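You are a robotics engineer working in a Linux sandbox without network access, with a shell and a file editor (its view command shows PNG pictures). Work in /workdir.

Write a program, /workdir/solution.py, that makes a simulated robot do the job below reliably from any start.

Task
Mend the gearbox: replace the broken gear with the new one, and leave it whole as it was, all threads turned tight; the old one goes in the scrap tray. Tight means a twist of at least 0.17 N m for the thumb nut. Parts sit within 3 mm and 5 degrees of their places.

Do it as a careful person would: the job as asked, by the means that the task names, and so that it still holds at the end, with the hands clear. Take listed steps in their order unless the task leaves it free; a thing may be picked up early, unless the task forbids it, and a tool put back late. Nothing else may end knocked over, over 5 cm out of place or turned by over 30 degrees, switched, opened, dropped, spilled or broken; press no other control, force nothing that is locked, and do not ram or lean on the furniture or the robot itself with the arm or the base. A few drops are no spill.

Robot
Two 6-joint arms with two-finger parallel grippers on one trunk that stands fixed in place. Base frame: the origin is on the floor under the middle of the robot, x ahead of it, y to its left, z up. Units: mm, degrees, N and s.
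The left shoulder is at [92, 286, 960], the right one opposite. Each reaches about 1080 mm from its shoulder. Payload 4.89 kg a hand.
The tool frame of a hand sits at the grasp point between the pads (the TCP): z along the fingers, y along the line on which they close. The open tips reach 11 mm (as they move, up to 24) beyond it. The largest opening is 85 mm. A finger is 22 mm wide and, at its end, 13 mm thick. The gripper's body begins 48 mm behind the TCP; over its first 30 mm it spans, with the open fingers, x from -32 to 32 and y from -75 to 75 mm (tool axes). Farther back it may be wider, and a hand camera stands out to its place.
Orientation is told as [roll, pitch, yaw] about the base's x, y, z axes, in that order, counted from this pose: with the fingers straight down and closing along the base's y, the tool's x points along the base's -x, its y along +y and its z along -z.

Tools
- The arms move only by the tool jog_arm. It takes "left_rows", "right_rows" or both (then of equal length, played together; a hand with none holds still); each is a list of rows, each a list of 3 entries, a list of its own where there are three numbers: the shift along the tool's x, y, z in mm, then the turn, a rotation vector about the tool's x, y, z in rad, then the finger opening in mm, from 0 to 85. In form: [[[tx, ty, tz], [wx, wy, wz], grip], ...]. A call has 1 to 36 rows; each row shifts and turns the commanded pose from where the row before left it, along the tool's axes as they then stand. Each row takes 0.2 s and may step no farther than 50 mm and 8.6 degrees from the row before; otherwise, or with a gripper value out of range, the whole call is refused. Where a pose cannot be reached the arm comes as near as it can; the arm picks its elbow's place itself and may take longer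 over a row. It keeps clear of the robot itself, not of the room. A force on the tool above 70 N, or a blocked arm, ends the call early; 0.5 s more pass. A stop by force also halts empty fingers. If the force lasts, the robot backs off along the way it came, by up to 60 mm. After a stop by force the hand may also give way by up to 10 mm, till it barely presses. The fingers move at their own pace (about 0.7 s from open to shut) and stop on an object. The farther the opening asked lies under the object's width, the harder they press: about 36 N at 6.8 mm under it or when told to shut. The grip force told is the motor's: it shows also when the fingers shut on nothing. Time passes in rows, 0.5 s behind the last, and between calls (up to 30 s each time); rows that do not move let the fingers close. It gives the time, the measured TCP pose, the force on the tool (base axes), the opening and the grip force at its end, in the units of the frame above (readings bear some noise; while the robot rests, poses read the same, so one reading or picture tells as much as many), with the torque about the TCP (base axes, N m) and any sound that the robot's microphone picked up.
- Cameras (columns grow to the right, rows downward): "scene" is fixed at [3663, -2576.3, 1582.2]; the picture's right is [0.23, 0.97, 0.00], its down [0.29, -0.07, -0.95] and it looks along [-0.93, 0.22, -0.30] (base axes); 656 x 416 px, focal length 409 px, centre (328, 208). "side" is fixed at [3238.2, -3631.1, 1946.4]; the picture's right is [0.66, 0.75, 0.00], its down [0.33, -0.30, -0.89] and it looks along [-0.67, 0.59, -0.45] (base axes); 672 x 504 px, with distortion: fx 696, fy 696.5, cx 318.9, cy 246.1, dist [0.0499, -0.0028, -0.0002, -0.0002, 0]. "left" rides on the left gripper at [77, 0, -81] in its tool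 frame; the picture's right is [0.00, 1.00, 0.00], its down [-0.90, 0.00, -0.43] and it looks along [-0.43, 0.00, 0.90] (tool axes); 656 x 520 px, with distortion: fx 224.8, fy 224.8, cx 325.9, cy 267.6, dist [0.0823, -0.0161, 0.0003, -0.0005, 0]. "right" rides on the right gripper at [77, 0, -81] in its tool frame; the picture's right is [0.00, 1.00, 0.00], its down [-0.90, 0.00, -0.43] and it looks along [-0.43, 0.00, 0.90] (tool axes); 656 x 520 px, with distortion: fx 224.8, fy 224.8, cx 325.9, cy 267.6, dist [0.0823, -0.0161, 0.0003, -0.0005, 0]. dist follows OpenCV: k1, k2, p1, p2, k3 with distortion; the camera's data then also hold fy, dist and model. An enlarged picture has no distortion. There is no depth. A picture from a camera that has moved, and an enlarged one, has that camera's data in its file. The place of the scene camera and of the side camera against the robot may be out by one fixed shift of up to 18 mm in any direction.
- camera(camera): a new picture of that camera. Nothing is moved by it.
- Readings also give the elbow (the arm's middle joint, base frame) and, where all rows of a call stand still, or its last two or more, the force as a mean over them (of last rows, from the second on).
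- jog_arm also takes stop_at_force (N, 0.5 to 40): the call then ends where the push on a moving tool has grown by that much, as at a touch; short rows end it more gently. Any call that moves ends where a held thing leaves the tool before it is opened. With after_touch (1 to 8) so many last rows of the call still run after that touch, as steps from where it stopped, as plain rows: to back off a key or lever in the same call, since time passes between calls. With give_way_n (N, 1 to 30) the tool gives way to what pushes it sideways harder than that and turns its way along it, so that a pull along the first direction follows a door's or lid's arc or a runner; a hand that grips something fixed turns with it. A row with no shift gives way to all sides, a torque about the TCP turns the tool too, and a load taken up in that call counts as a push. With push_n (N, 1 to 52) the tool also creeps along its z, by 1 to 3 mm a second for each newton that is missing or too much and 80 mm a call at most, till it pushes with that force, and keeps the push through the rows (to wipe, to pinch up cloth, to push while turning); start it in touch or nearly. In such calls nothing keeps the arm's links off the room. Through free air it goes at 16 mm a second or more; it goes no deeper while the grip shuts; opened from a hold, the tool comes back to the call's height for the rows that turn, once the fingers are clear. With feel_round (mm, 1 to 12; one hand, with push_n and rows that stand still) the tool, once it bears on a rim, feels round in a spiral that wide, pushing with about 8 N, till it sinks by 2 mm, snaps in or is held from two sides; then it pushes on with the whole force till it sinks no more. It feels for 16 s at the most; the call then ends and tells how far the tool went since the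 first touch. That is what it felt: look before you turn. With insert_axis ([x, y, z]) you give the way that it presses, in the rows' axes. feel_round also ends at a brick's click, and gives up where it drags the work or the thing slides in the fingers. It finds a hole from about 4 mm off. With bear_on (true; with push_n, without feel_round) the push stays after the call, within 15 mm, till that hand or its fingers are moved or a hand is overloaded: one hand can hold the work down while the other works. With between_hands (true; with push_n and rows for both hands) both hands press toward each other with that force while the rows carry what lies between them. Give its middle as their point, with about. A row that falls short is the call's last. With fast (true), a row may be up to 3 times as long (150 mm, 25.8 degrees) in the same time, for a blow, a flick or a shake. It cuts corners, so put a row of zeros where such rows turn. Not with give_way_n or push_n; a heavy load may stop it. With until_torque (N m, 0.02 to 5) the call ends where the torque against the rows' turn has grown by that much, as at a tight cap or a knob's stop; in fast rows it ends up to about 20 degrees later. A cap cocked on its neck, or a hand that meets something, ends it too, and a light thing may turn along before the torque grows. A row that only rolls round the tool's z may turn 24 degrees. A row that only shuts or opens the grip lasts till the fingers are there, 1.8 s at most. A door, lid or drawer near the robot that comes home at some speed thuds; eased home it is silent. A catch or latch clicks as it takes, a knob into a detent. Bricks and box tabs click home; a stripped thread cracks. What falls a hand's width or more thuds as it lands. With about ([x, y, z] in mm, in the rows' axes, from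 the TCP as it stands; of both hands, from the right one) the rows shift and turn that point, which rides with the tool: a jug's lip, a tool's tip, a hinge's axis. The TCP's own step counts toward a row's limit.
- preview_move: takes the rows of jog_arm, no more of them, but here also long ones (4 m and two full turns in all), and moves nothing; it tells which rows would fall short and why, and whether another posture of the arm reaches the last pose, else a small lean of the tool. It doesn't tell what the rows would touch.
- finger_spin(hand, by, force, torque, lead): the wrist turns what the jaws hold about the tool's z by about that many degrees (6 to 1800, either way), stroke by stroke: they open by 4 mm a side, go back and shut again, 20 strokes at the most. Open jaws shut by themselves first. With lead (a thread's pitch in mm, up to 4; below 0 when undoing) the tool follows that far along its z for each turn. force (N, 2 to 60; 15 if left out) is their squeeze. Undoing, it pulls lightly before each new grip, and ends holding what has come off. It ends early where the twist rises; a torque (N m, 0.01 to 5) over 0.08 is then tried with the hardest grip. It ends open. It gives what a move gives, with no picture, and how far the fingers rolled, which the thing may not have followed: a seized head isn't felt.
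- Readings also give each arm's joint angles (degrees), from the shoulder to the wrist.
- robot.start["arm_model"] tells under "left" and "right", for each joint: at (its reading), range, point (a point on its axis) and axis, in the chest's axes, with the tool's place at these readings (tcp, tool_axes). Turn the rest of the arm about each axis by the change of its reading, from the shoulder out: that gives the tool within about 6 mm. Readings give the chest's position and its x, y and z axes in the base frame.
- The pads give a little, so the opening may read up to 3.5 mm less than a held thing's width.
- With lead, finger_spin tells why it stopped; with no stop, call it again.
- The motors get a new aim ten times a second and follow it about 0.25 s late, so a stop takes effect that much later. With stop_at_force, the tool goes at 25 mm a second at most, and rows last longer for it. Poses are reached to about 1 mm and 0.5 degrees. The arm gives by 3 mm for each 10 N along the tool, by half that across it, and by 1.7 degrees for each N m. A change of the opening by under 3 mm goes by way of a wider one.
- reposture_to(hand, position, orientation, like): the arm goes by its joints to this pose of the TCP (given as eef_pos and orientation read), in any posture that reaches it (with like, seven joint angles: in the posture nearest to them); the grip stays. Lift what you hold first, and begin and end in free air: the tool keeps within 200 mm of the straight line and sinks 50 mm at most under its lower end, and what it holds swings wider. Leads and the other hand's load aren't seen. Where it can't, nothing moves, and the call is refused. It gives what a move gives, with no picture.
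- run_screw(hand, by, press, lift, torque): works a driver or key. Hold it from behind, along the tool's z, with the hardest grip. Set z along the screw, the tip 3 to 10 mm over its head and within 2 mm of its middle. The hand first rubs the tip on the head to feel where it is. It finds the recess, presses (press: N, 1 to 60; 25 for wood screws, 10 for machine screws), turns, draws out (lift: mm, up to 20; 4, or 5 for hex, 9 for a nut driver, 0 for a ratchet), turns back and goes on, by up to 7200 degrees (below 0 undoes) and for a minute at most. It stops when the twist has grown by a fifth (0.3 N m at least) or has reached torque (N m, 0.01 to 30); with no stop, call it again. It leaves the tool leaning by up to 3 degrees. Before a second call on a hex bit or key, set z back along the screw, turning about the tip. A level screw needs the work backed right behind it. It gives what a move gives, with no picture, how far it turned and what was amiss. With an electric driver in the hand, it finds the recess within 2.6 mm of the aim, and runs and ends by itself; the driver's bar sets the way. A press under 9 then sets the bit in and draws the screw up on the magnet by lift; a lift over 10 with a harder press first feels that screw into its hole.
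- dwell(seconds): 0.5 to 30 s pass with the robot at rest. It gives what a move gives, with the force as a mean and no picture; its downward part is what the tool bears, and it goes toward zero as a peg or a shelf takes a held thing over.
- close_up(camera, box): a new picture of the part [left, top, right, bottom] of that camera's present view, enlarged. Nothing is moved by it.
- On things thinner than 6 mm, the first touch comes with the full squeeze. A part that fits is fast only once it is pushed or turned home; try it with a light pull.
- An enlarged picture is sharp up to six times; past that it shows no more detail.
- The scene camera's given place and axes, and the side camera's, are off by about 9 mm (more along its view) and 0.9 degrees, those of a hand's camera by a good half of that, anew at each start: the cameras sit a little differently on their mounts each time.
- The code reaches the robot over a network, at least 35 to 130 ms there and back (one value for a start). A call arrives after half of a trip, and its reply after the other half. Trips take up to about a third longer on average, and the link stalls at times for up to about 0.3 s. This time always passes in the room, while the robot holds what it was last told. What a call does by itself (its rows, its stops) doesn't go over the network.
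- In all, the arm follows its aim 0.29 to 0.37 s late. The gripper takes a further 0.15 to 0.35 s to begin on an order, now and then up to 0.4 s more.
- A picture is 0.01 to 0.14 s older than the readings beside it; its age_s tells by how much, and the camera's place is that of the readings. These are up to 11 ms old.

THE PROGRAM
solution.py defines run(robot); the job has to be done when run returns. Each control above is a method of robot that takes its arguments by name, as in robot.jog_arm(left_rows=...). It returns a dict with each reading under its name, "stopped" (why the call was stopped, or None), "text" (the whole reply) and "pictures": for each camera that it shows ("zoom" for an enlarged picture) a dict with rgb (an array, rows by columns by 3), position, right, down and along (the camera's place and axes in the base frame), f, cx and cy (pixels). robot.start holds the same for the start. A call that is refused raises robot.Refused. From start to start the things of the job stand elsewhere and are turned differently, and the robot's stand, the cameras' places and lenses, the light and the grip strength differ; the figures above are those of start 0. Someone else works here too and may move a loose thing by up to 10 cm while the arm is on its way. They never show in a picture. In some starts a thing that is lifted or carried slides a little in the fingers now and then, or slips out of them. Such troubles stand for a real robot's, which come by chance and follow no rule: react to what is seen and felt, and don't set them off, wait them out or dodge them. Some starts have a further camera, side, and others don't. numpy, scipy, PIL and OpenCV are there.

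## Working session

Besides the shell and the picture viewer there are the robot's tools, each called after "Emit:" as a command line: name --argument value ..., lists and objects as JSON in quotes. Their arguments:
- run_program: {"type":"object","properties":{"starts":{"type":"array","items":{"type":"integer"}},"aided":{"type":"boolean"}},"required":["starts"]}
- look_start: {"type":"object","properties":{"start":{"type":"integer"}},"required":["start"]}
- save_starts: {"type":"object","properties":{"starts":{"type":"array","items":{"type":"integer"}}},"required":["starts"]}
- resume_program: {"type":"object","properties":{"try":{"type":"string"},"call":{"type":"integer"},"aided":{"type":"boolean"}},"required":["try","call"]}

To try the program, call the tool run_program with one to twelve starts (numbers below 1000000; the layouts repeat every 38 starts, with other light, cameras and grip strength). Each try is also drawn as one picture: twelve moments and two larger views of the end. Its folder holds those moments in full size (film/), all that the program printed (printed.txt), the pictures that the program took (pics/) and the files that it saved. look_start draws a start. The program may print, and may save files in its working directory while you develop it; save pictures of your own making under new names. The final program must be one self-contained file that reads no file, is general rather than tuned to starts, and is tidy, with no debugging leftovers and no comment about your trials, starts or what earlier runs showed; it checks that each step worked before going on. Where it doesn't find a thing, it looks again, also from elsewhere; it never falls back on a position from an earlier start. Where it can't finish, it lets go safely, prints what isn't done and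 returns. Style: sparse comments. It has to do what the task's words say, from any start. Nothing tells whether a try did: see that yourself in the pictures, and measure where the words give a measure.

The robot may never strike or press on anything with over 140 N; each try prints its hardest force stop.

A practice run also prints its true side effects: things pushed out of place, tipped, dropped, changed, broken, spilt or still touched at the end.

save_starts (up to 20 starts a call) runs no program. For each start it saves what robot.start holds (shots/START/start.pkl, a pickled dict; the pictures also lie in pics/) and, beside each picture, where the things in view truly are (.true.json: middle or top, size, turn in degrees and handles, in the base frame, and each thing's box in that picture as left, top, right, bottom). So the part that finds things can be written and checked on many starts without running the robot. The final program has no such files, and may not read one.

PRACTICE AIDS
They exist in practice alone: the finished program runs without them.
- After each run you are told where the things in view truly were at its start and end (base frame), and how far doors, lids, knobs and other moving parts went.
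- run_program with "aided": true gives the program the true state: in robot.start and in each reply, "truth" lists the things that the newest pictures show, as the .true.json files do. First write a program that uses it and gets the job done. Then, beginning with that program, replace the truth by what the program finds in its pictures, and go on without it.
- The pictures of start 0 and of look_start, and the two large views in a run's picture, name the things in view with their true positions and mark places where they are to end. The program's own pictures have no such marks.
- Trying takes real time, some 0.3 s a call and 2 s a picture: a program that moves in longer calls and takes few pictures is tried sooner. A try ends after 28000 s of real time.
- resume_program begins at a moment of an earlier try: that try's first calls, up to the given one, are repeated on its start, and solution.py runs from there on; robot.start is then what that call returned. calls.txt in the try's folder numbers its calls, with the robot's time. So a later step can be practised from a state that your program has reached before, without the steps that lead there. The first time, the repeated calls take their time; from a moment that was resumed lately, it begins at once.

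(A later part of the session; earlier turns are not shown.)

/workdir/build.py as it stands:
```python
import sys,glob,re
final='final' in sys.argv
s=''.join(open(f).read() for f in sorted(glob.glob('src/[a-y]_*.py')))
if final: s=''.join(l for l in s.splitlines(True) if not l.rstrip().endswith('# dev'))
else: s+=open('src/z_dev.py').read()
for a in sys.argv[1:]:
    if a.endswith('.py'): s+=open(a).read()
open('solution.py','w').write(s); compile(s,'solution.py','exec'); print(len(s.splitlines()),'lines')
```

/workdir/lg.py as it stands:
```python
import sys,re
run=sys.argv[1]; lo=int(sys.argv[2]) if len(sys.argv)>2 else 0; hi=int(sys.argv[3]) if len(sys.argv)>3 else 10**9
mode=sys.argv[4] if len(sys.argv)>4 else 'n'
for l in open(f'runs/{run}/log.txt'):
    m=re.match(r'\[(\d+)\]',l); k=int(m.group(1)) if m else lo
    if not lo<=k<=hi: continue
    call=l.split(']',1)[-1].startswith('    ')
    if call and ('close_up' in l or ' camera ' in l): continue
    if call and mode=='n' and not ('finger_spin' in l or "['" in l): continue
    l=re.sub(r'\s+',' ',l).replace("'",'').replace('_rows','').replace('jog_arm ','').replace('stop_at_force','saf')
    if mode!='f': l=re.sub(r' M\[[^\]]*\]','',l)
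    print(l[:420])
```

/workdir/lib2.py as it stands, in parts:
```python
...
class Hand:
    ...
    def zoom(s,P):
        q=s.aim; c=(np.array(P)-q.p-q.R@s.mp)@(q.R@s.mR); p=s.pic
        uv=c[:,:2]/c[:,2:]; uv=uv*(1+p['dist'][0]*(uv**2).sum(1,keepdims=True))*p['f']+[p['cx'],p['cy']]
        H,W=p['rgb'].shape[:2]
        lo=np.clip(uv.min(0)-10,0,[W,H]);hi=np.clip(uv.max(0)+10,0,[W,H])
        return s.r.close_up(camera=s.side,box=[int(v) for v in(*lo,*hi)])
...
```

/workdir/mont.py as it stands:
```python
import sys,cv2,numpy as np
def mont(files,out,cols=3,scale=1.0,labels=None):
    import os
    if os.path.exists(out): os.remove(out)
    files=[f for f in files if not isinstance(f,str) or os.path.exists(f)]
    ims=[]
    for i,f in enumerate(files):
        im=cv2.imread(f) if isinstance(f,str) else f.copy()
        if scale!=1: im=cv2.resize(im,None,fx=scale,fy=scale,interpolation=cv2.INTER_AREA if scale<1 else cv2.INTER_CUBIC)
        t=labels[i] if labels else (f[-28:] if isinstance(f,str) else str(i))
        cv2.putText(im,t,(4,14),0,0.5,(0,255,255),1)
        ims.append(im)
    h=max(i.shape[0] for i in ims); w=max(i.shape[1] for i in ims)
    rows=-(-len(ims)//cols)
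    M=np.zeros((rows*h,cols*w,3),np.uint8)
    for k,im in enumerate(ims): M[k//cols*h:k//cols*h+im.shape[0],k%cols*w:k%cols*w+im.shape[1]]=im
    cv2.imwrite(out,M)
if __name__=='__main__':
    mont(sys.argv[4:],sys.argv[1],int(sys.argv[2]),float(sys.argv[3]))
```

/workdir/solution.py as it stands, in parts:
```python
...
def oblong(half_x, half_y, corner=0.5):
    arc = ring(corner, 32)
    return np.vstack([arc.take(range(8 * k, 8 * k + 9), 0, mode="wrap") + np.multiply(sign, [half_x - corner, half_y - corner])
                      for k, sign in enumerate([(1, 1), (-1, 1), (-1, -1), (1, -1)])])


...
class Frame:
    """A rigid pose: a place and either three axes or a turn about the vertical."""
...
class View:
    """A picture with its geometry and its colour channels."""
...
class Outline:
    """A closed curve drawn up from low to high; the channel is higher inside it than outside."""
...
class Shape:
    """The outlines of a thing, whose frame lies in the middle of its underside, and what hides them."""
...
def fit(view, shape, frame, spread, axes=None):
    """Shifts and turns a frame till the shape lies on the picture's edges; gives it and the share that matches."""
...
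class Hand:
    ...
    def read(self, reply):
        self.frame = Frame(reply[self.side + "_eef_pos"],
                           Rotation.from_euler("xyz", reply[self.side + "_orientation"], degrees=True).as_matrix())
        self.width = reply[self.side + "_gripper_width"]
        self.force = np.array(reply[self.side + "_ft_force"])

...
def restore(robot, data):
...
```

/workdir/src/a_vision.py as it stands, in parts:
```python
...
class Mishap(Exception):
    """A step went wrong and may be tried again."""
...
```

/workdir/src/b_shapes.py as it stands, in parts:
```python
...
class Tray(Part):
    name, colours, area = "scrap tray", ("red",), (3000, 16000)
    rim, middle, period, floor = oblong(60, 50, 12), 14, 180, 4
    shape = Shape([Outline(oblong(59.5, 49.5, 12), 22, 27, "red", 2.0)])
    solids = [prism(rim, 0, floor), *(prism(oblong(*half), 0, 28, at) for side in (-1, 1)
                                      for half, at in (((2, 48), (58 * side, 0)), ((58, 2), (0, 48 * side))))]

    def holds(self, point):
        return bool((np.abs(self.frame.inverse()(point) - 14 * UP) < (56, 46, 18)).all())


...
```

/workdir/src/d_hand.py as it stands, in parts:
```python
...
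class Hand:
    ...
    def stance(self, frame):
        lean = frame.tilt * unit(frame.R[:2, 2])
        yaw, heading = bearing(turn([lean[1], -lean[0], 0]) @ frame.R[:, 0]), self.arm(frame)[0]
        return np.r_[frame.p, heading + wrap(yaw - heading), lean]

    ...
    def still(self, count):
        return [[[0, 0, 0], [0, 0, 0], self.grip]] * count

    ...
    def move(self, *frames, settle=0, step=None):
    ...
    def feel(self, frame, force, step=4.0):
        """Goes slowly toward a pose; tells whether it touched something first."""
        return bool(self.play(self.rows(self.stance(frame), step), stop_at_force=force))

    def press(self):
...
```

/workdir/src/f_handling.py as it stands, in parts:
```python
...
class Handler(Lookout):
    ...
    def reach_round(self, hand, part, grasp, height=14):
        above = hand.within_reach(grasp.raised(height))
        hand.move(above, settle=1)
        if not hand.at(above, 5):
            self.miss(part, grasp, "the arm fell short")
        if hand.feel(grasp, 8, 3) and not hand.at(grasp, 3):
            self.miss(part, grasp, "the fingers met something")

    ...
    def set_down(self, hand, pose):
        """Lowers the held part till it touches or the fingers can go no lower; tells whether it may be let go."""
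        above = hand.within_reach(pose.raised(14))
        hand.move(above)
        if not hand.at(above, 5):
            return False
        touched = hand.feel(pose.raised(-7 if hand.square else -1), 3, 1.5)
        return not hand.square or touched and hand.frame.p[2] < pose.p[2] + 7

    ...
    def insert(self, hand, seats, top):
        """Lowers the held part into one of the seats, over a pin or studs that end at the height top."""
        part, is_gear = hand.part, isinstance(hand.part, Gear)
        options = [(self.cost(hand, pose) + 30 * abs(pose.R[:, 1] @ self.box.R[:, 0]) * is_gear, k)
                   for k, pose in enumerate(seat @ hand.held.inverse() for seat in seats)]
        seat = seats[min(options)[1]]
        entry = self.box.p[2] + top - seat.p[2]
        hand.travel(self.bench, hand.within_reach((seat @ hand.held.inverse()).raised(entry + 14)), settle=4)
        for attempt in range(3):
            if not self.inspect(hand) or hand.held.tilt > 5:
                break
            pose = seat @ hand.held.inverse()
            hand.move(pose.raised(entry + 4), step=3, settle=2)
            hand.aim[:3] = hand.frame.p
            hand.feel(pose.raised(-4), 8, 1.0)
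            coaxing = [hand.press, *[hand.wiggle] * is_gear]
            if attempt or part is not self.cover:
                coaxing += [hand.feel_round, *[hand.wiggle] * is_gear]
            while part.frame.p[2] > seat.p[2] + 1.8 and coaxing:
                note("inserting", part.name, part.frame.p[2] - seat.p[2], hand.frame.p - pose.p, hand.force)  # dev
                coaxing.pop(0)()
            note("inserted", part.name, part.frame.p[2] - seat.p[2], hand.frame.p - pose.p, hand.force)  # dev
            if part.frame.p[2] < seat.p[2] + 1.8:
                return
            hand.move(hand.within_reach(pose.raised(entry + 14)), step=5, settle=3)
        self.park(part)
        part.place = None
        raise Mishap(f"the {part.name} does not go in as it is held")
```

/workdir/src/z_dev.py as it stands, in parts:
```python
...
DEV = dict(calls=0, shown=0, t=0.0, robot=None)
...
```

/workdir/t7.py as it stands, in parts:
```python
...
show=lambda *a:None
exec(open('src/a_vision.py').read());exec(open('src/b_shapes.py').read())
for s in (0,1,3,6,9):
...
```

```bash
cd /workdir && python lg.py 019_start4 30 300 n | cut -c1-200 | grep -v finger_spin; grep -n "STEP" runs/019_start4/log.txt | head -3
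```

```text
[33] box [839.52 -50.69 739.73] -90.13 9 [array([ 4.3 , 5.37, -1.59, 0.04, -0.17, -0.06]), array([-3.01, 2.07, -9.38, 0.03, -0.23, 0.5 ])] 
[33] scrap tray bench [903.87 178.66 739.73] 7 6 
[33] new gear bench [ 844.12 -198.9 739.73] 13 6 
[36] sighting scrap tray [902.37 176.24 739.73] 90.00 
[37] locate scrap tray [903.21 176.06 739.73] -81.62 blob [-0.69 -0.46 0. ] was [0.66 2.6 0. ] 0.45 
[37] locate scrap tray [903.21 176.06 739.73] -81.62 blob [-0.84 0.18 0. ] was [0.66 2.6 0. ] 0.45 
[39] sighting scrap tray [903.19 175.03 739.73] 90.00 
[40] locate scrap tray [903.67 175.32 739.73] -81.61 blob [-0.27 -0.22 0. ] was [0.21 3.34 0. ] 0.54 
[40] locate scrap tray [903.66 175.32 739.73] -81.61 blob [-0.48 -0.29 0. ] was [0.21 3.34 0. ] 0.54 
[42] sighting scrap tray [901.73 178.07 739.73] 80.00 
[43] locate scrap tray [901.91 176.68 739.73] -81.56 blob [-2.86 -1.03 0. ] was [1.96 1.99 0. ] 0.62 
[43] === STEP 0 
[43] grasp thumb nut left [839.67 17.31 881.23 -15.13 0. 0. ] cost -29.83 spare 32.59 24.50 True 
[47] keys [stopped, text, time_s, left_eef_pos, left_orientation, left_ft_force, left_mean force, left_moment, left_gripper_width, left_grip_force, left_joint angles, left_elbow, right_eef_pos, right_
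[52] parking thumb nut [745.09 75.04 766.18 -0.13 1. -0. ] 346.98 tilt 0.42 fall 0.00 
[54] inspect thumb nut [ -1.12 -0.13 -26.27] [ 1.71 0.7 -15.33] was [ 0.32 0. -26.4 ] 0.76 
[59] === STEP 1 
[59] grasp thumb nut right [ 839.36 -118.69 881.23 14.87 0. 0. ] cost -29.85 spare 74.09 24.50 True 
[69] parking thumb nut [ 790.18 -255. 766.21 29.87 0. 0. ] 370.93 tilt 0.63 fall 0.00 
[71] inspect thumb nut [ 0.01 0.26 -28.75] [-0.03 -1.61 14.88] was [ -0.19 0. -26.4 ] 0.91 
[76] === STEP 2 
[76] grasp cover right [839.52 -50.69 879.73 -0.13 0. 0. ] cost -27.52 spare 47.71 16 True 
[82] parking cover [ 730.31 -120. 768.84 -0.1 0. 0. ] 408.05 tilt 0.10 fall -0.00 
[84] inspect cover [ 0.69 0.38 -29.48] [-0.17 -0.27 -0.1 ] was [ -0.33 0. -29.07] 0.99 
[89] === STEP 3 
[89] grasp broken gear right [839.52 -50.69 865.53 89.87 0. 0. ] cost -26.33 spare 50.57 16 True 
[97] locate scrap tray [903.04 176.21 739.73] -81.75 blob [-11.06 5.88 0. ] was [-1.13 0.46 0. ] 0.56 
[97] locate scrap tray [903.04 176.21 739.73] -81.75 blob [-1.13 0.46 0. ] was [-1.13 0.46 0. ] 0.56 
[99] locate scrap tray [903.06 176.21 739.73] -81.76 blob [-11.08 5.89 0. ] was [-1.16 0.46 0. ] 0.56 
[99] locate scrap tray [903.06 176.21 739.73] -81.76 blob [-11.44 5.63 0. ] was [-1.16 0.46 0. ] 0.56 
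[99] parking broken gear [745.24 15. 771.14 0. 0. 0. ] 462.49 tilt 0.10 fall -0.00 
[101] inspect broken gear [ 0.37 0.31 -31.24] [-0.25 -0.73 -0.06] was [ -0.25 0. -31.37] 0.53 
[109] sighting scrap tray [902.9 176.11 739.73] 90.00 
[110] locate scrap tray [903.54 175.94 739.73] -81.61 blob [-0.7 -0.48 0. ] was [-1.63 0.74 0. ] 0.44 
[110] locate scrap tray [903.54 175.94 739.73] -81.62 blob [-0.64 0.17 0. ] was [-1.63 0.74 0. ] 0.45 
[112] sighting scrap tray [903.24 175.28 739.73] 90.00 
[113] locate scrap tray [903.55 175.51 739.73] -81.59 blob [-0.1 -0.2 0. ] was [-1.64 1.16 0. ] 0.50 
[113] locate scrap tray [903.55 175.5 739.73] -81.61 blob [-0.32 -0.23 0. ] was [-1.64 1.17 0. ] 0.50 
[115] sighting scrap tray [901.75 178.49 739.73] 80.00 
[116] locate scrap tray [903.02 175.07 739.73] -81.75 blob [-3.37 1.53 0. ] was [-1.11 1.6 0. ] 0.53 
[116] locate scrap tray [901.94 176.96 739.73] -81.57 blob [-0.18 1.54 0. ] was [-0.03 -0.28 0. ] 0.64 
[116] grasp broken gear left [745.03 15.06 770.93 -15.13 0. 0. ] cost -23.79 spare 130.56 16 True 
[118] locate broken gear [743.87 14.53 739.73] 179.73 blob [-1.12 0.58 0. ] was [1.16 0.53 0. ] 0.67 
[125] locate scrap tray [902.78 175.99 739.73] -81.54 blob [ 5.61 16.47 0. ] was [-0.85 0.97 0. ] 0.69 
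[131] in tray 0.79 0.67 
[131] === STEP 4 
[134] pinion [0.04 0.76 0.14] 0.01 0.91 
[134] pinion [-0.04 0.66 -0.02] -0.01 0.98 
[134] grasp new gear right [ 844.12 -198.9 770.93 89.87 0. 0. ] cost 55.13 spare 111.41 16 True 
[136] locate new gear [ 845.26 -198.76 739.73] 10.04 blob [-0.01 -0.74 0. ] was [-1.14 -0.14 0. ] 0.98 
[143] inspect new gear [ 0.5 0.25 -32. ] [-0.45 -0.21 -0.16] was [ -0.23 0. -31.97] 0.87 
[145] inserted new gear 0.17 [0.16 0.53 0.15] [-0.3 0. 0.4] 
[148] seat new gear [ 0.58 -0.44 1.26] 0.43 -0.97 0.99 
[148] === STEP 5 
[148] grasp cover right [ 729.91 -119.97 768.73 -0.24 0. 0. ] cost -27.61 spare 193.24 16 True 
[150] locate cover [ 728.85 -120.12 739.73] -90.15 blob [ 2.24 -0.01 0. ] was [1.06 0.15 0. ] 0.95 
[157] inspect cover [ -0.24 0.43 -29.4 ] [-0.16 -0.08 0.22] was [ -0.95 0. -28.77] 0.99 
[159] inserted cover -0.53 [-0.09 0.25 -0.54] [-1.2 1.7 6.7] 
[162] seat cover [-0.17 -0.16 -0.35] 0.16 -0.20 1.00 
[162] === STEP 6 
[162] grasp thumb nut left [745.43 75.49 766.23 -0.13 0. 0. ] cost -26.64 spare 159.88 24.50 True 
[165] locate thumb nut [745.84 75.59 739.73] -1.32 blob [-0.05 0.68 0. ] was [-0.41 -0.09 0. ] 0.93 
[172] inspect thumb nut [ -2.27 -0.22 -28.78] [ 0.45 -1.01 0.36] was [ -1.71 0. -29.26] 0.94 
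[174] inserting thumb nut 5.43 [ 0.98 -0.76 5.44] [ 0.6 -0.6 0.1] 
[175] inserting thumb nut 3.85 [0.08 0.14 3.84] [-3.7 0.6 6.8] 
[176] 725.60 {left: 6, push_n: 8, feel_round: 3} l [841.1, 17.1, 889.6] [-0.6, -0.3, -32.0] F[-1.2, 2.8, 6.4] w24.5 g37.6 [the left tool went since the first touch: [-0.6, 0.2, -0.6]] 
[176] inserted thumb nut -0.21 [-1.22 0.64 -0.16] [-1.2 2.8 6.4] 
[181] rolled 2152.00 
[183] seat thumb nut [-0.64 0.46 1.35] 1.15 3.90 0.94 
[183] === STEP 7 
[183] grasp thumb nut right [ 790.04 -255.2 766.23 29.87 0. 0. ] cost -28.63 spare 178.86 24.50 True 
[186] locate thumb nut [ 790.05 -255.52 739.73] 30.53 blob [-0.06 0.04 0. ] was [-0.01 0.32 0. ] 0.98 
[193] inspect thumb nut [ -1.05 0.38 -25.76] [ 0.51 -0.74 -0.26] was [ -1.17 0. -25.87] 0.89 
[195] inserted thumb nut 0.21 [-0.13 0.36 0.21] [-1. 0.3 0.5] 
[200] rolled 2170.00 
[202] seat thumb nut [ 0.21 -0.84 1.52] 1.44 -0.64 1.00 
[202] === STEP 8 
55:[43] === STEP 0
76:[59] === STEP 1
97:[76] === STEP 2
```

```bash
cd /workdir && cat > an2.py <<'E'
import sys,re,glob,numpy as np
from scipy.spatial.transform import Rotation
names={'thumb nut':('thumb nut',6.5),'cover':('gear cover',9),'new gear':('new gear',7.5),'broken gear':('broken gear',7.5)}
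def arr(s): return np.array([float(x) for x in s.replace(',',' ').split()])
for r in sorted(glob.glob(sys.argv[1])):
    truth={int(re.match(r'\[(\d+)\]',l).group(1)):l for l in open(r+'/truth.txt')}
    out=[]
    for l in open(r+'/log.txt'):
        m=re.search(r'\} [lr] \[([^\]]*)\] \[([^\]]*)\]',l)
        if m: p,R=arr(m.group(1)),Rotation.from_euler('xyz',arr(m.group(2)),degrees=True).as_matrix()
        m=re.match(r'\[(\d+)\] inspect (.*?) \[([^\]]*)\] \[([^\]]*)\] was \[([^\]]*)\] (.*)',l)
        if m:
            k=int(m.group(1)); n,h=names[m.group(2)]
            cs=[(arr(a),t) for a,t in re.findall(n+r' \[([^\]]*)\] \S+ (\d+)',truth.get(k,''))]
            if not cs: continue
            c,t=min(cs,key=lambda c:np.linalg.norm(c[0]-p))
            if np.linalg.norm(c-p)>60: continue
            T=R.T@(c-p)-[0,0,h]; est=arr(m.group(3)); was=arr(m.group(5))
            f=lambda v:f'{v[0]:.1f},{v[2]:.1f}'
            out.append(f"{m.group(2)[-3:]} true-was {f(T-was)} est-true {f(est-T)} t{t}")
    print(r[-7:],' | '.join(out))
E
python an2.py 'runs/01[69]_start*'; python mont.py v/m1.png 3 0.7 runs/019_start4/fit_037_*.jpg runs/019_start4/fit_097*  runs/019_start4/fit_125*  runs/019_start4/fit_172*
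```

```text
_start0 nut true-was 0.4,-0.6 est-true -0.2,0.7 t1 | nut true-was -0.4,-2.6 est-true 0.2,0.6 t1 | ver true-was -0.6,-0.0 est-true 0.2,0.4 t0 | ear true-was -0.6,0.1 est-true 1.8,1.5 t1 | ear true-was -0.6,0.2 est-true 0.1,0.2 t0 | ver true-was 0.7,-0.8 est-true 0.8,-0.2 t0 | nut true-was 1.0,-0.6 est-true 0.5,0.8 t1 | nut true-was 1.7,0.7 est-true 0.1,-0.4 t10
_start1 nut true-was -0.1,-1.1 est-true -1.7,-0.8 t1 | nut true-was 0.2,2.5 est-true -1.5,-0.4 t1 | ear true-was 1.8,0.6 est-true -1.2,-0.4 t0 | ver true-was 0.9,1.0 est-true -0.7,-1.3 t0 | ver true-was 1.3,1.4 est-true -1.3,-1.0 t1 | nut true-was 1.8,1.0 est-true -1.9,-0.4 t5 | nut true-was 0.7,0.9 est-true -1.6,-0.4 t0
start10 nut true-was 0.3,-0.5 est-true -0.3,-1.5 t2 | nut true-was -0.8,0.3 est-true -0.4,-0.5 t1 | ver true-was -0.5,1.3 est-true 0.4,-1.7 t0 | ear true-was 0.4,0.8 est-true -0.6,-0.9 t0 | ver true-was 0.5,1.2 est-true -0.1,-1.6 t0 | nut true-was 0.8,1.1 est-true -0.5,-1.1 t1 | nut true-was 0.2,1.0 est-true -0.4,-1.3 t1
start11 nut true-was 0.7,0.7 est-true -0.7,-0.3 t1 | nut true-was -0.2,-0.1 est-true -0.3,-0.4 t2 | ver true-was 0.1,1.1 est-true 0.2,-1.1 t0 | ear true-was -0.2,-1.4 est-true -0.1,-0.6 t1 | ver true-was 1.1,0.6 est-true -0.6,-1.0 t0 | nut true-was 0.5,0.5 est-true -0.5,-0.4 t1 | nut true-was 0.5,1.4 est-true -0.6,-1.2 t1
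start12 nut true-was 0.1,-0.8 est-true -0.9,-0.2 t1 | nut true-was 0.1,-1.8 est-true -0.7,0.1 t1 | ver true-was 0.0,1.1 est-true -0.2,-0.5 t0 | ear true-was 0.6,1.0 est-true -0.2,-0.3 t0 | ver true-was 0.6,0.4 est-true -0.4,-0.3 t1 | nut true-was 0.3,0.8 est-true -0.8,-0.7 t2 | nut true-was 0.6,1.0 est-true -0.4,-0.4 t1
start15 nut true-was -0.8,-1.6 est-true 0.6,-0.5 t1 | nut true-was -0.1,-3.2 est-true 0.7,0.1 t2 | ver true-was -1.5,1.3 est-true 1.6,-1.2 t0 | ear true-was -2.2,0.2 est-true 3.4,0.1 t0 | ear true-was -0.6,0.3 est-true 0.3,-0.1 t0 | ver true-was -0.3,0.7 est-true 0.6,-0.8 t1 | nut true-was -0.2,0.4 est-true 0.1,0.1 t1 | nut true-was -1.1,0.4 est-true 0.8,0.4 t1
_start2 nut true-was -0.1,-1.5 est-true 0.4,0.7 t1 | ver true-was -0.5,0.3 est-true 0.6,-0.1 t0 | ear true-was -0.2,0.0 est-true -0.0,0.6 t0 | ver true-was -0.8,0.4 est-true 0.8,-0.9 t0 | nut true-was -0.6,0.5 est-true 0.3,-0.1 t1 | nut true-was 0.0,0.1 est-true -0.1,0.0 t1
_start3 nut true-was -1.6,-2.1 est-true -1.2,-0.2 t2 | nut true-was 0.6,-1.1 est-true -1.0,0.4 t1 | ver true-was 0.9,0.6 est-true -0.3,-0.6 t0 | ear true-was 0.8,0.7 est-true -1.0,-0.0 t0 | ver true-was 0.5,0.2 est-true -0.7,-0.2 t0 | nut true-was -0.2,0.1 est-true -1.2,0.1 t4 | nut true-was 1.3,0.4 est-true -0.9,-0.3 t1
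_start4 nut true-was -1.3,-0.5 est-true -0.7,-0.0 t1 | nut true-was -0.4,1.6 est-true -0.0,-0.7 t2 | ver true-was 0.2,0.4 est-true 0.3,-0.8 t0 | ear true-was 0.1,0.5 est-true 0.4,-0.7 t0 | ver true-was 0.3,0.5 est-true 0.3,-1.2 t0 | nut true-was 1.2,0.5 est-true -1.2,-0.1 t4 | nut true-was 0.5,0.6 est-true -0.2,-0.5 t1
_start5 nut true-was -0.4,-1.9 est-true -1.7,0.4 t0 | ver true-was 0.9,1.1 est-true -1.4,-0.9 t0 | ear true-was 0.9,0.9 est-true -1.2,-0.8 t0 | ver true-was 1.7,0.9 est-true -1.8,-1.2 t0 | nut true-was 2.9,0.2 est-true -1.4,-2.9 t180 | nut true-was 0.8,-2.6 est-true -1.2,-3.0 t180 | nut true-was 1.1,-1.2 est-true -0.6,-3.7 t173 | nut true-was 1.0,2.7 est-true -1.3,-2.4 t178 | nut true-was 2.2,0.7 est-true -1.9,-3.3 t180
_start8 nut true-was -0.4,-0.3 est-true -0.8,-0.2 t1 | nut true-was -0.3,-1.3 est-true -0.7,-1.1 t1 | ver true-was 1.1,1.4 est-true -1.2,-1.6 t0 | ear true-was 0.8,0.6 est-true -1.1,-0.6 t0 | ver true-was 0.4,0.8 est-true -0.4,-1.4 t0 | nut true-was 1.6,0.7 est-true -1.0,-0.8 t0 | nut true-was 1.0,0.5 est-true -1.0,-0.4 t1
_start9 nut true-was -0.1,-1.7 est-true 0.2,-0.2 t1 | nut true-was -0.9,-0.0 est-true 0.4,0.1 t1 | ver true-was -0.3,1.3 est-true 0.4,-1.2 t0 | ear true-was 0.8,0.0 est-true 0.0,0.3 t0 | ver true-was 0.3,0.5 est-true 0.1,-0.9 t0 | nut true-was 1.2,0.1 est-true -0.5,0.3 t0 | nut true-was -0.6,1.0 est-true 0.4,-0.5 t2
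_start4 nut true-was 0.3,-0.2 est-true -1.7,0.3 t2 | nut true-was 0.1,-1.9 est-true 0.1,-0.4 t1 | ver true-was 0.4,0.6 est-true 0.6,-1.0 t0 | ear true-was 0.2,0.3 est-true 0.4,-0.1 t0 | ear true-was 0.3,0.6 est-true 0.4,-0.6 t0 | ver true-was 0.7,0.2 est-true 0.0,-0.8 t0 | nut true-was 0.6,-0.3 est-true -1.2,0.8 t1 | nut true-was 0.2,0.7 est-true -0.1,-0.6 t1
```

View /workdir/v/m1.png

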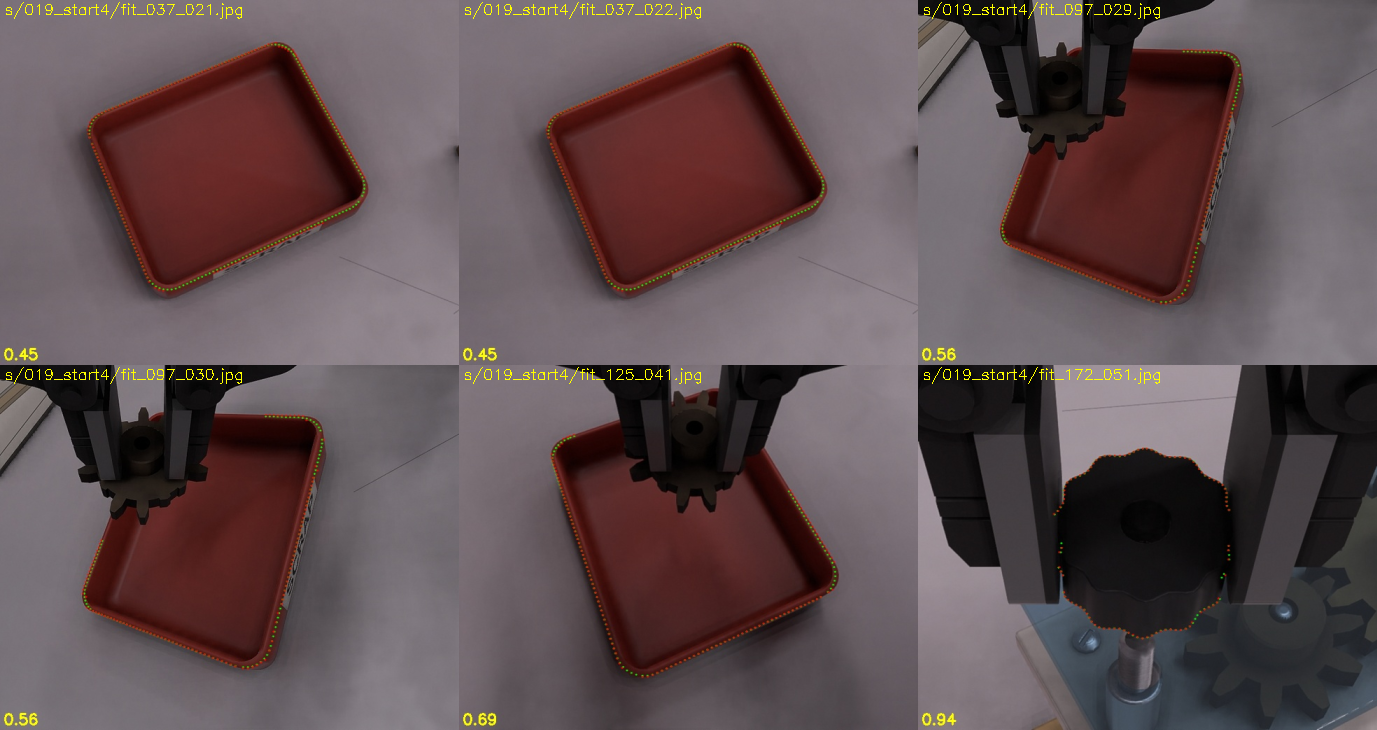

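```bash
cd /workdir && python lg.py 019_start4 163 176 a | cut -c1-250; cat > tr1.py <<'E'
import sys,re,glob,json,cv2,numpy as np,os
exec(open('solution.py').read())
from PIL import Image
def show(*a): pass
def pic(path):
    d=json.load(open(path[:-4]+'.json')); d['rgb']=np.array(Image.open(path).convert('RGB')); return d
r='runs/019_start4'
job,_=restore(None,open(r+'/state1.pkl','rb').read())
log=open(r+'/log.txt').read().split('\n')
Z=dict(zip([int(re.match(r'\[(\d+)\]',l).group(1)) for l in log if ' close_up ' in l],sorted(glob.glob(r+'/pics/*zoom.png'))))
V=[]
for k in (37,40,43,110,116):
    side=[l for l in log if l.startswith(f'[{k}]') and 'close_up' in l][0]
    V.append(View(pic(Z[k]),job.hands['right' in side.split('{')[1][:20]].lens))
for low in (0,3,6,9,12):
  for hx,hy,c in ((59.5,49.5,12),(60,50,10),(60,50,12),(60,50,8)):
    sh=Shape([Outline(oblong(hx,hy,c),low,27,'red',2.0)])
    o=[fit(v,sh,Frame([903,176,739.7],-82),[4,4,0,0,0,3]) for v in V]
    print(low,hx,c,np.array([s for f,s in o]),np.mean([f.p for f,s in o],0))
E
python tr1.py
```

```text
[163] 684.30 {right: 12} r [448.8, -330.4, 1098.0] [0.2, -0.1, -0.4] F[-1.0, -0.3, 0.7] w29.6 g0.0 
[164] 688.90 {left: 15} l [747.9, 74.4, 817.1] [-0.2, -0.1, 0.1] F[0.5, 0.1, 0.4] w40.9 g0.0 
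[165] locate thumb nut [745.84 75.59 739.73] -1.32 blob [-0.05 0.68 0. ] was [-0.41 -0.09 0. ] 0.93 
[166] 690.40 {left: 2} l [747.5, 74.4, 783.3] [-0.2, -0.1, 0.1] F[0.1, -0.4, -0.4] w40.9 g0.1 
[167] 692.10 {left: 5, saf: 8} l [747.5, 74.0, 768.9] [-0.2, -0.1, 0.1] F[-0.3, -0.5, -0.2] w40.9 g0.0 
[168] 693.80 {left: 2} l [747.5, 74.0, 769.0] [-0.2, -0.1, 0.1] F[0.5, 0.3, 0.7] w24.5 g37.6 
[169] 695.10 {left: 3, saf: 20} l [747.5, 74.0, 778.8] [-0.2, -0.1, 0.1] F[-0.2, 0.2, -0.2] w24.5 g38.1 
[170] 696.20 {left: 2} l [747.7, 74.1, 790.3] [-0.2, -0.2, 0.1] F[-0.1, 0.3, 0.4] w24.5 g37.8 
[171] 700.00 {left: 15} l [842.7, 16.2, 912.1] [-0.4, -0.3, -28.2] F[-0.2, -0.3, -0.5] w24.5 g37.9 
[172] inspect thumb nut [ -2.27 -0.22 -28.78] [ 0.45 -1.01 0.36] was [ -1.71 0. -29.26] 0.94 
[173] 702.40 {left: 6} l [843.4, 15.2, 901.1] [-0.8, 0.6, -28.7] F[0.7, -0.4, 0.7] w24.5 g37.9 
[174] 705.60 {left: 16, saf: 8} l [843.3, 15.7, 895.2] [-0.8, 0.6, -28.7] F[0.6, -0.6, 0.1] w24.5 g37.5 ["stopped in row 13 (left hand): the force on the tool changed by as much as was asked; the commanded pose now lies on the rows line, as far along
[174] inserting thumb nut 5.43 [ 0.98 -0.76 5.44] [ 0.6 -0.6 0.1] 
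[175] 708.30 {left: 10, push_n: 8, give_way_n: 1} l [842.4, 16.6, 893.6] [-1.0, 1.0, -28.7] F[-3.7, 0.6, 6.8] w24.5 g37.7 
[175] inserting thumb nut 3.85 [0.08 0.14 3.84] [-3.7 0.6 6.8] 
[176] 725.60 {left: 6, push_n: 8, feel_round: 3} l [841.1, 17.1, 889.6] [-0.6, -0.3, -32.0] F[-1.2, 2.8, 6.4] w24.5 g37.6 [the left tool went since the first touch: [-0.6, 0.2, -0.6]] 
[176] inserted thumb nut -0.21 [-1.22 0.64 -0.16] [-1.2 2.8 6.4] 
0 59.5 12 [0.55 0.74 0.53 0.56 0.55] [903.   175.58 739.7 ]
0 60 10 [0.72 0.53 0.82 0.72 0.82] [902.85 175.57 739.7 ]
0 60 12 [0.68 0.5  0.8  0.69 0.8 ] [902.85 175.71 739.7 ]
0 60 8 [0.64 0.48 0.74 0.64 0.74] [902.82 175.74 739.7 ]
3 59.5 12 [0.54 0.72 0.52 0.53 0.5 ] [902.97 175.44 739.7 ]
3 60 10 [0.73 0.56 0.88 0.74 0.89] [902.88 175.58 739.7 ]
3 60 12 [0.7  0.52 0.81 0.7  0.83] [902.87 175.68 739.7 ]
3 60 8 [0.64 0.48 0.77 0.64 0.78] [902.85 175.71 739.7 ]
6 59.5 12 [0.48 0.68 0.6  0.49 0.56] [903.02 175.54 739.7 ]
6 60 10 [0.85 0.66 0.86 0.84 0.87] [902.88 175.6  739.7 ]
6 60 12 [0.77 0.7  0.79 0.78 0.8 ] [902.87 175.66 739.7 ]
6 60 8 [0.74 0.6  0.79 0.73 0.76] [902.87 175.68 739.7 ]
9 59.5 12 [0.53 0.73 0.6  0.55 0.6 ] [903.01 175.55 739.7 ]
9 60 10 [0.84 0.82 0.83 0.84 0.82] [902.81 175.59 739.7 ]
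9 60 12 [0.76 0.78 0.82 0.77 0.8 ] [902.83 175.55 739.7 ]
9 60 8 [0.76 0.77 0.77 0.77 0.76] [902.81 175.6  739.7 ]
12 59.5 12 [0.52 0.51 0.59 0.52 0.59] [903.18 175.53 739.7 ]
12 60 10 [0.76 0.75 0.88 0.74 0.87] [902.86 175.59 739.7 ]
12 60 12 [0.7  0.71 0.85 0.7  0.87] [902.89 175.55 739.7 ]
12 60 8 [0.69 0.69 0.81 0.68 0.82] [902.85 175.58 739.7 ]
```

```bash
cd /workdir && python - <<'E'
def sub(path, old, new, count=1):
    s=open(path).read(); assert s.count(old)>=1, (path, old[:60]); open(path,'w').write(s.replace(old,new,count))
sub('src/b_shapes.py','rim, middle, period, floor = oblong(60, 50, 12), 14, 180, 4','rim, middle, period, floor, likeness = oblong(60, 50, 10), 14, 180, 4, 0.45')
sub('src/b_shapes.py','Shape([Outline(oblong(59.5, 49.5, 12), 22, 27, "red", 2.0)])','Shape([Outline(rim, 8, 27, "red", 2.0)])')
sub('src/d_hand.py','''        """Goes slowly toward a pose; tells whether it touched something first."""
''','''        """Goes slowly toward a pose; tells whether it touched something first."""
        self.aim[:3] = self.frame.p
''')
sub('src/f_handling.py','''            hand.aim[:3] = hand.frame.p
''','')
sub('src/f_handling.py','''        hand.move(above)
''','''        hand.move(above, settle=1)
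''')
E
cat > x4.py <<'E'


SAB = dict(due=None, t=0.0, left={}, rng=None)
_play, _shut = Hand.play, Handler.shut_and_lift
_read = Hand.read


def read(self, reply):
    SAB["t"] = reply["time_s"]
    if SAB["rng"] is None:
        SAB["rng"] = np.random.default_rng(int(abs(reply["left_eef_pos"][0] * 10 + reply["right_eef_pos"][1] * 1000)) + SEED)
    _read(self, reply)


def shut(self, hand, part, width, square, height):
    key = (id(part), DEV.get("step"))
    SAB["left"].setdefault(key, BUDGET)
    SAB["due"] = None
    _shut(self, hand, part, width, square, height)
    if SAB["left"][key] and square:
        SAB["left"][key] -= 1
        SAB["due"] = SAB["t"] + SAB["rng"].uniform(0.3, 5.5)


def play(self, rows, rebased=False, **options):
    if self.part and SAB["due"] is not None and not options and self.grip == 0:
        n = int((SAB["due"] - SAB["t"]) / 0.2)
        if n < len(rows):
            SAB["due"] = None
            n = min(max(n, 0), 30)
            rows = [[a, b, self.grip] for a, b, _ in rows[:n]] + [[a, b, self.span + 6] for a, b, _ in (rows[n:n + 2] + self.still(2))[:2]]
            reply = self.robot.jog_arm(**{self.side + "_rows": rows})
            self.grip = self.span + 6
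            self.read(reply); self.aim = self.stance(self.frame)
            part, self.part = self.part, None
            part.frame, part.place = self.frame @ self.held, None
            raise Mishap(f"DROP {part.name} at {part.frame.p}")
    return _play(self, rows, rebased, **options)


_checkpoint = checkpoint
def checkpoint(job, k):
    DEV["step"] = k
    _checkpoint(job, k)


Hand.play, Handler.shut_and_lift, Hand.read = play, shut, read
BUDGET, SEED = 1, 0
_print = print
def print(*a):
    if not str(a[0]).startswith("Mishap"): _print(*a)
E
python build.py x4.py
```

```text
1700 lines
```

Emit:
run_program --starts '[4,8,9]' --aided true

```text
start 4: the program ran to its end; ended at 782 s after 215 calls; force stops 0; side effects: none; picture: runs/020_start4/film.png
truly, at the start (base frame, mm): small gear middle [840.0, -14.0, 842.0], turned -72.0 degrees; small gear middle [840.0, -87.0, 842.0], turned -72.0 degrees; new gear middle [846.0, -198.0, 747.0], turned -118.0 degrees; gear cover middle [840.0, -50.0, 860.0], turned -90.0 degrees; thumb nut middle [840.0, 18.0, 862.0], turned -90.0 degrees; thumb nut middle [840.0, -118.0, 862.0], turned -90.0 degrees; broken gear middle [840.0, -50.0, 842.0], turned -90.0 degrees; scrap top [903.0, 176.0, 744.0], turned -82.0 degrees; orange ball middle [838.0, -432.0, 765.0], turned 179.0 degrees; ball dish middle [838.0, -432.0, 749.0], turned -84.0 degrees
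truly, at the end (base frame, mm): small gear middle [840.0, -14.0, 842.0], turned -72.0 degrees; small gear middle [840.0, -87.0, 842.0], turned -72.0 degrees; new gear middle [846.0, -198.0, 747.0], turned -118.0 degrees; gear cover middle [840.0, -50.0, 860.0], turned -90.0 degrees; thumb nut middle [740.0, 86.0, 746.0], turned -87.0 degrees; thumb nut middle [804.0, -146.0, 755.0], turned 22.0 degrees; broken gear middle [840.0, -50.0, 842.0], turned -90.0 degrees; scrap top [903.0, 176.0, 744.0], turned -82.0 degrees
Not done: taking off the second thumb nut; taking off the cover; putting the broken gear in the scrap tray; fitting the new gear; fitting the cover; tightening the first thumb nut; tightening the second thumb nut

start 8: the program ran to its end; ended at 1537 s after 515 calls; force stops 0; side effects: gb nut1 on the floor; picture: runs/020_start8/film.png
truly, at the start (base frame, mm): small gear middle [790.0, -64.0, 842.0], turned -72.0 degrees; small gear middle [790.0, -137.0, 842.0], turned -72.0 degrees; new gear middle [684.0, -88.0, 747.0], turned -96.0 degrees; gear cover middle [790.0, -100.0, 860.0], turned -90.0 degrees; thumb nut middle [790.0, -32.0, 862.0], turned -90.0 degrees; thumb nut middle [790.0, -168.0, 862.0], turned -90.0 degrees; broken gear middle [790.0, -100.0, 842.0], turned -90.0 degrees; scrap top [843.0, 65.0, 744.0], turned -106.0 degrees; orange ball middle [797.0, -298.0, 765.0], turned -153.0 degrees; ball dish middle [797.0, -298.0, 749.0], turned -56.0 degrees
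truly, at the end (base frame, mm): small gear middle [790.0, -64.0, 842.0], turned -72.0 degrees; small gear middle [790.0, -137.0, 842.0], turned -72.0 degrees; new gear middle [684.0, -88.0, 747.0], turned -96.0 degrees; gear cover middle [790.0, -100.0, 860.0], turned -90.0 degrees; thumb nut middle [677.0, -10.0, 746.0], turned 155.0 degrees; thumb nut middle [252.0, -579.0, 6.0], turned -68.0 degrees; broken gear middle [790.0, -100.0, 842.0], turned -90.0 degrees; scrap top [843.0, 65.0, 744.0], turned -106.0 degrees
Not done: taking off the second thumb nut; taking off the cover; putting the broken gear in the scrap tray; fitting the new gear; fitting the cover; tightening the first thumb nut; tightening the second thumb nut

start 9: the program ran to its end; ended at 396 s after 106 calls; force stops 0; side effects: none; picture: runs/020_start9/film.png
truly, at the start (base frame, mm): small gear middle [840.0, 137.0, 842.0], turned -72.0 degrees; small gear middle [840.0, 63.0, 842.0], turned -72.0 degrees; new gear middle [755.0, -141.0, 747.0], turned -125.0 degrees; gear cover middle [840.0, 100.0, 860.0], turned -90.0 degrees; thumb nut middle [840.0, 168.0, 862.0], turned -90.0 degrees; thumb nut middle [840.0, 32.0, 862.0], turned -90.0 degrees; broken gear middle [840.0, 100.0, 842.0], turned -90.0 degrees; scrap top [944.0, 395.0, 744.0], turned -82.0 degrees
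truly, at the end (base frame, mm): small gear middle [840.0, 137.0, 842.0], turned -72.0 degrees; small gear middle [840.0, 63.0, 842.0], turned -72.0 degrees; new gear middle [755.0, -141.0, 747.0], turned -125.0 degrees; gear cover middle [840.0, 100.0, 860.0], turned -90.0 degrees; thumb nut middle [835.0, 191.0, 757.0], turned 29.0 degrees; thumb nut middle [840.0, 32.0, 862.0], turned -90.0 degrees; broken gear middle [840.0, 100.0, 842.0], turned -90.0 degrees; scrap top [944.0, 395.0, 744.0], turned -82.0 degrees
Not done: taking off the first thumb nut; taking off the second thumb nut; taking off the cover; putting the broken gear in the scrap tray; fitting the new gear; fitting the cover; tightening the first thumb nut; tightening the second thumb nut
```

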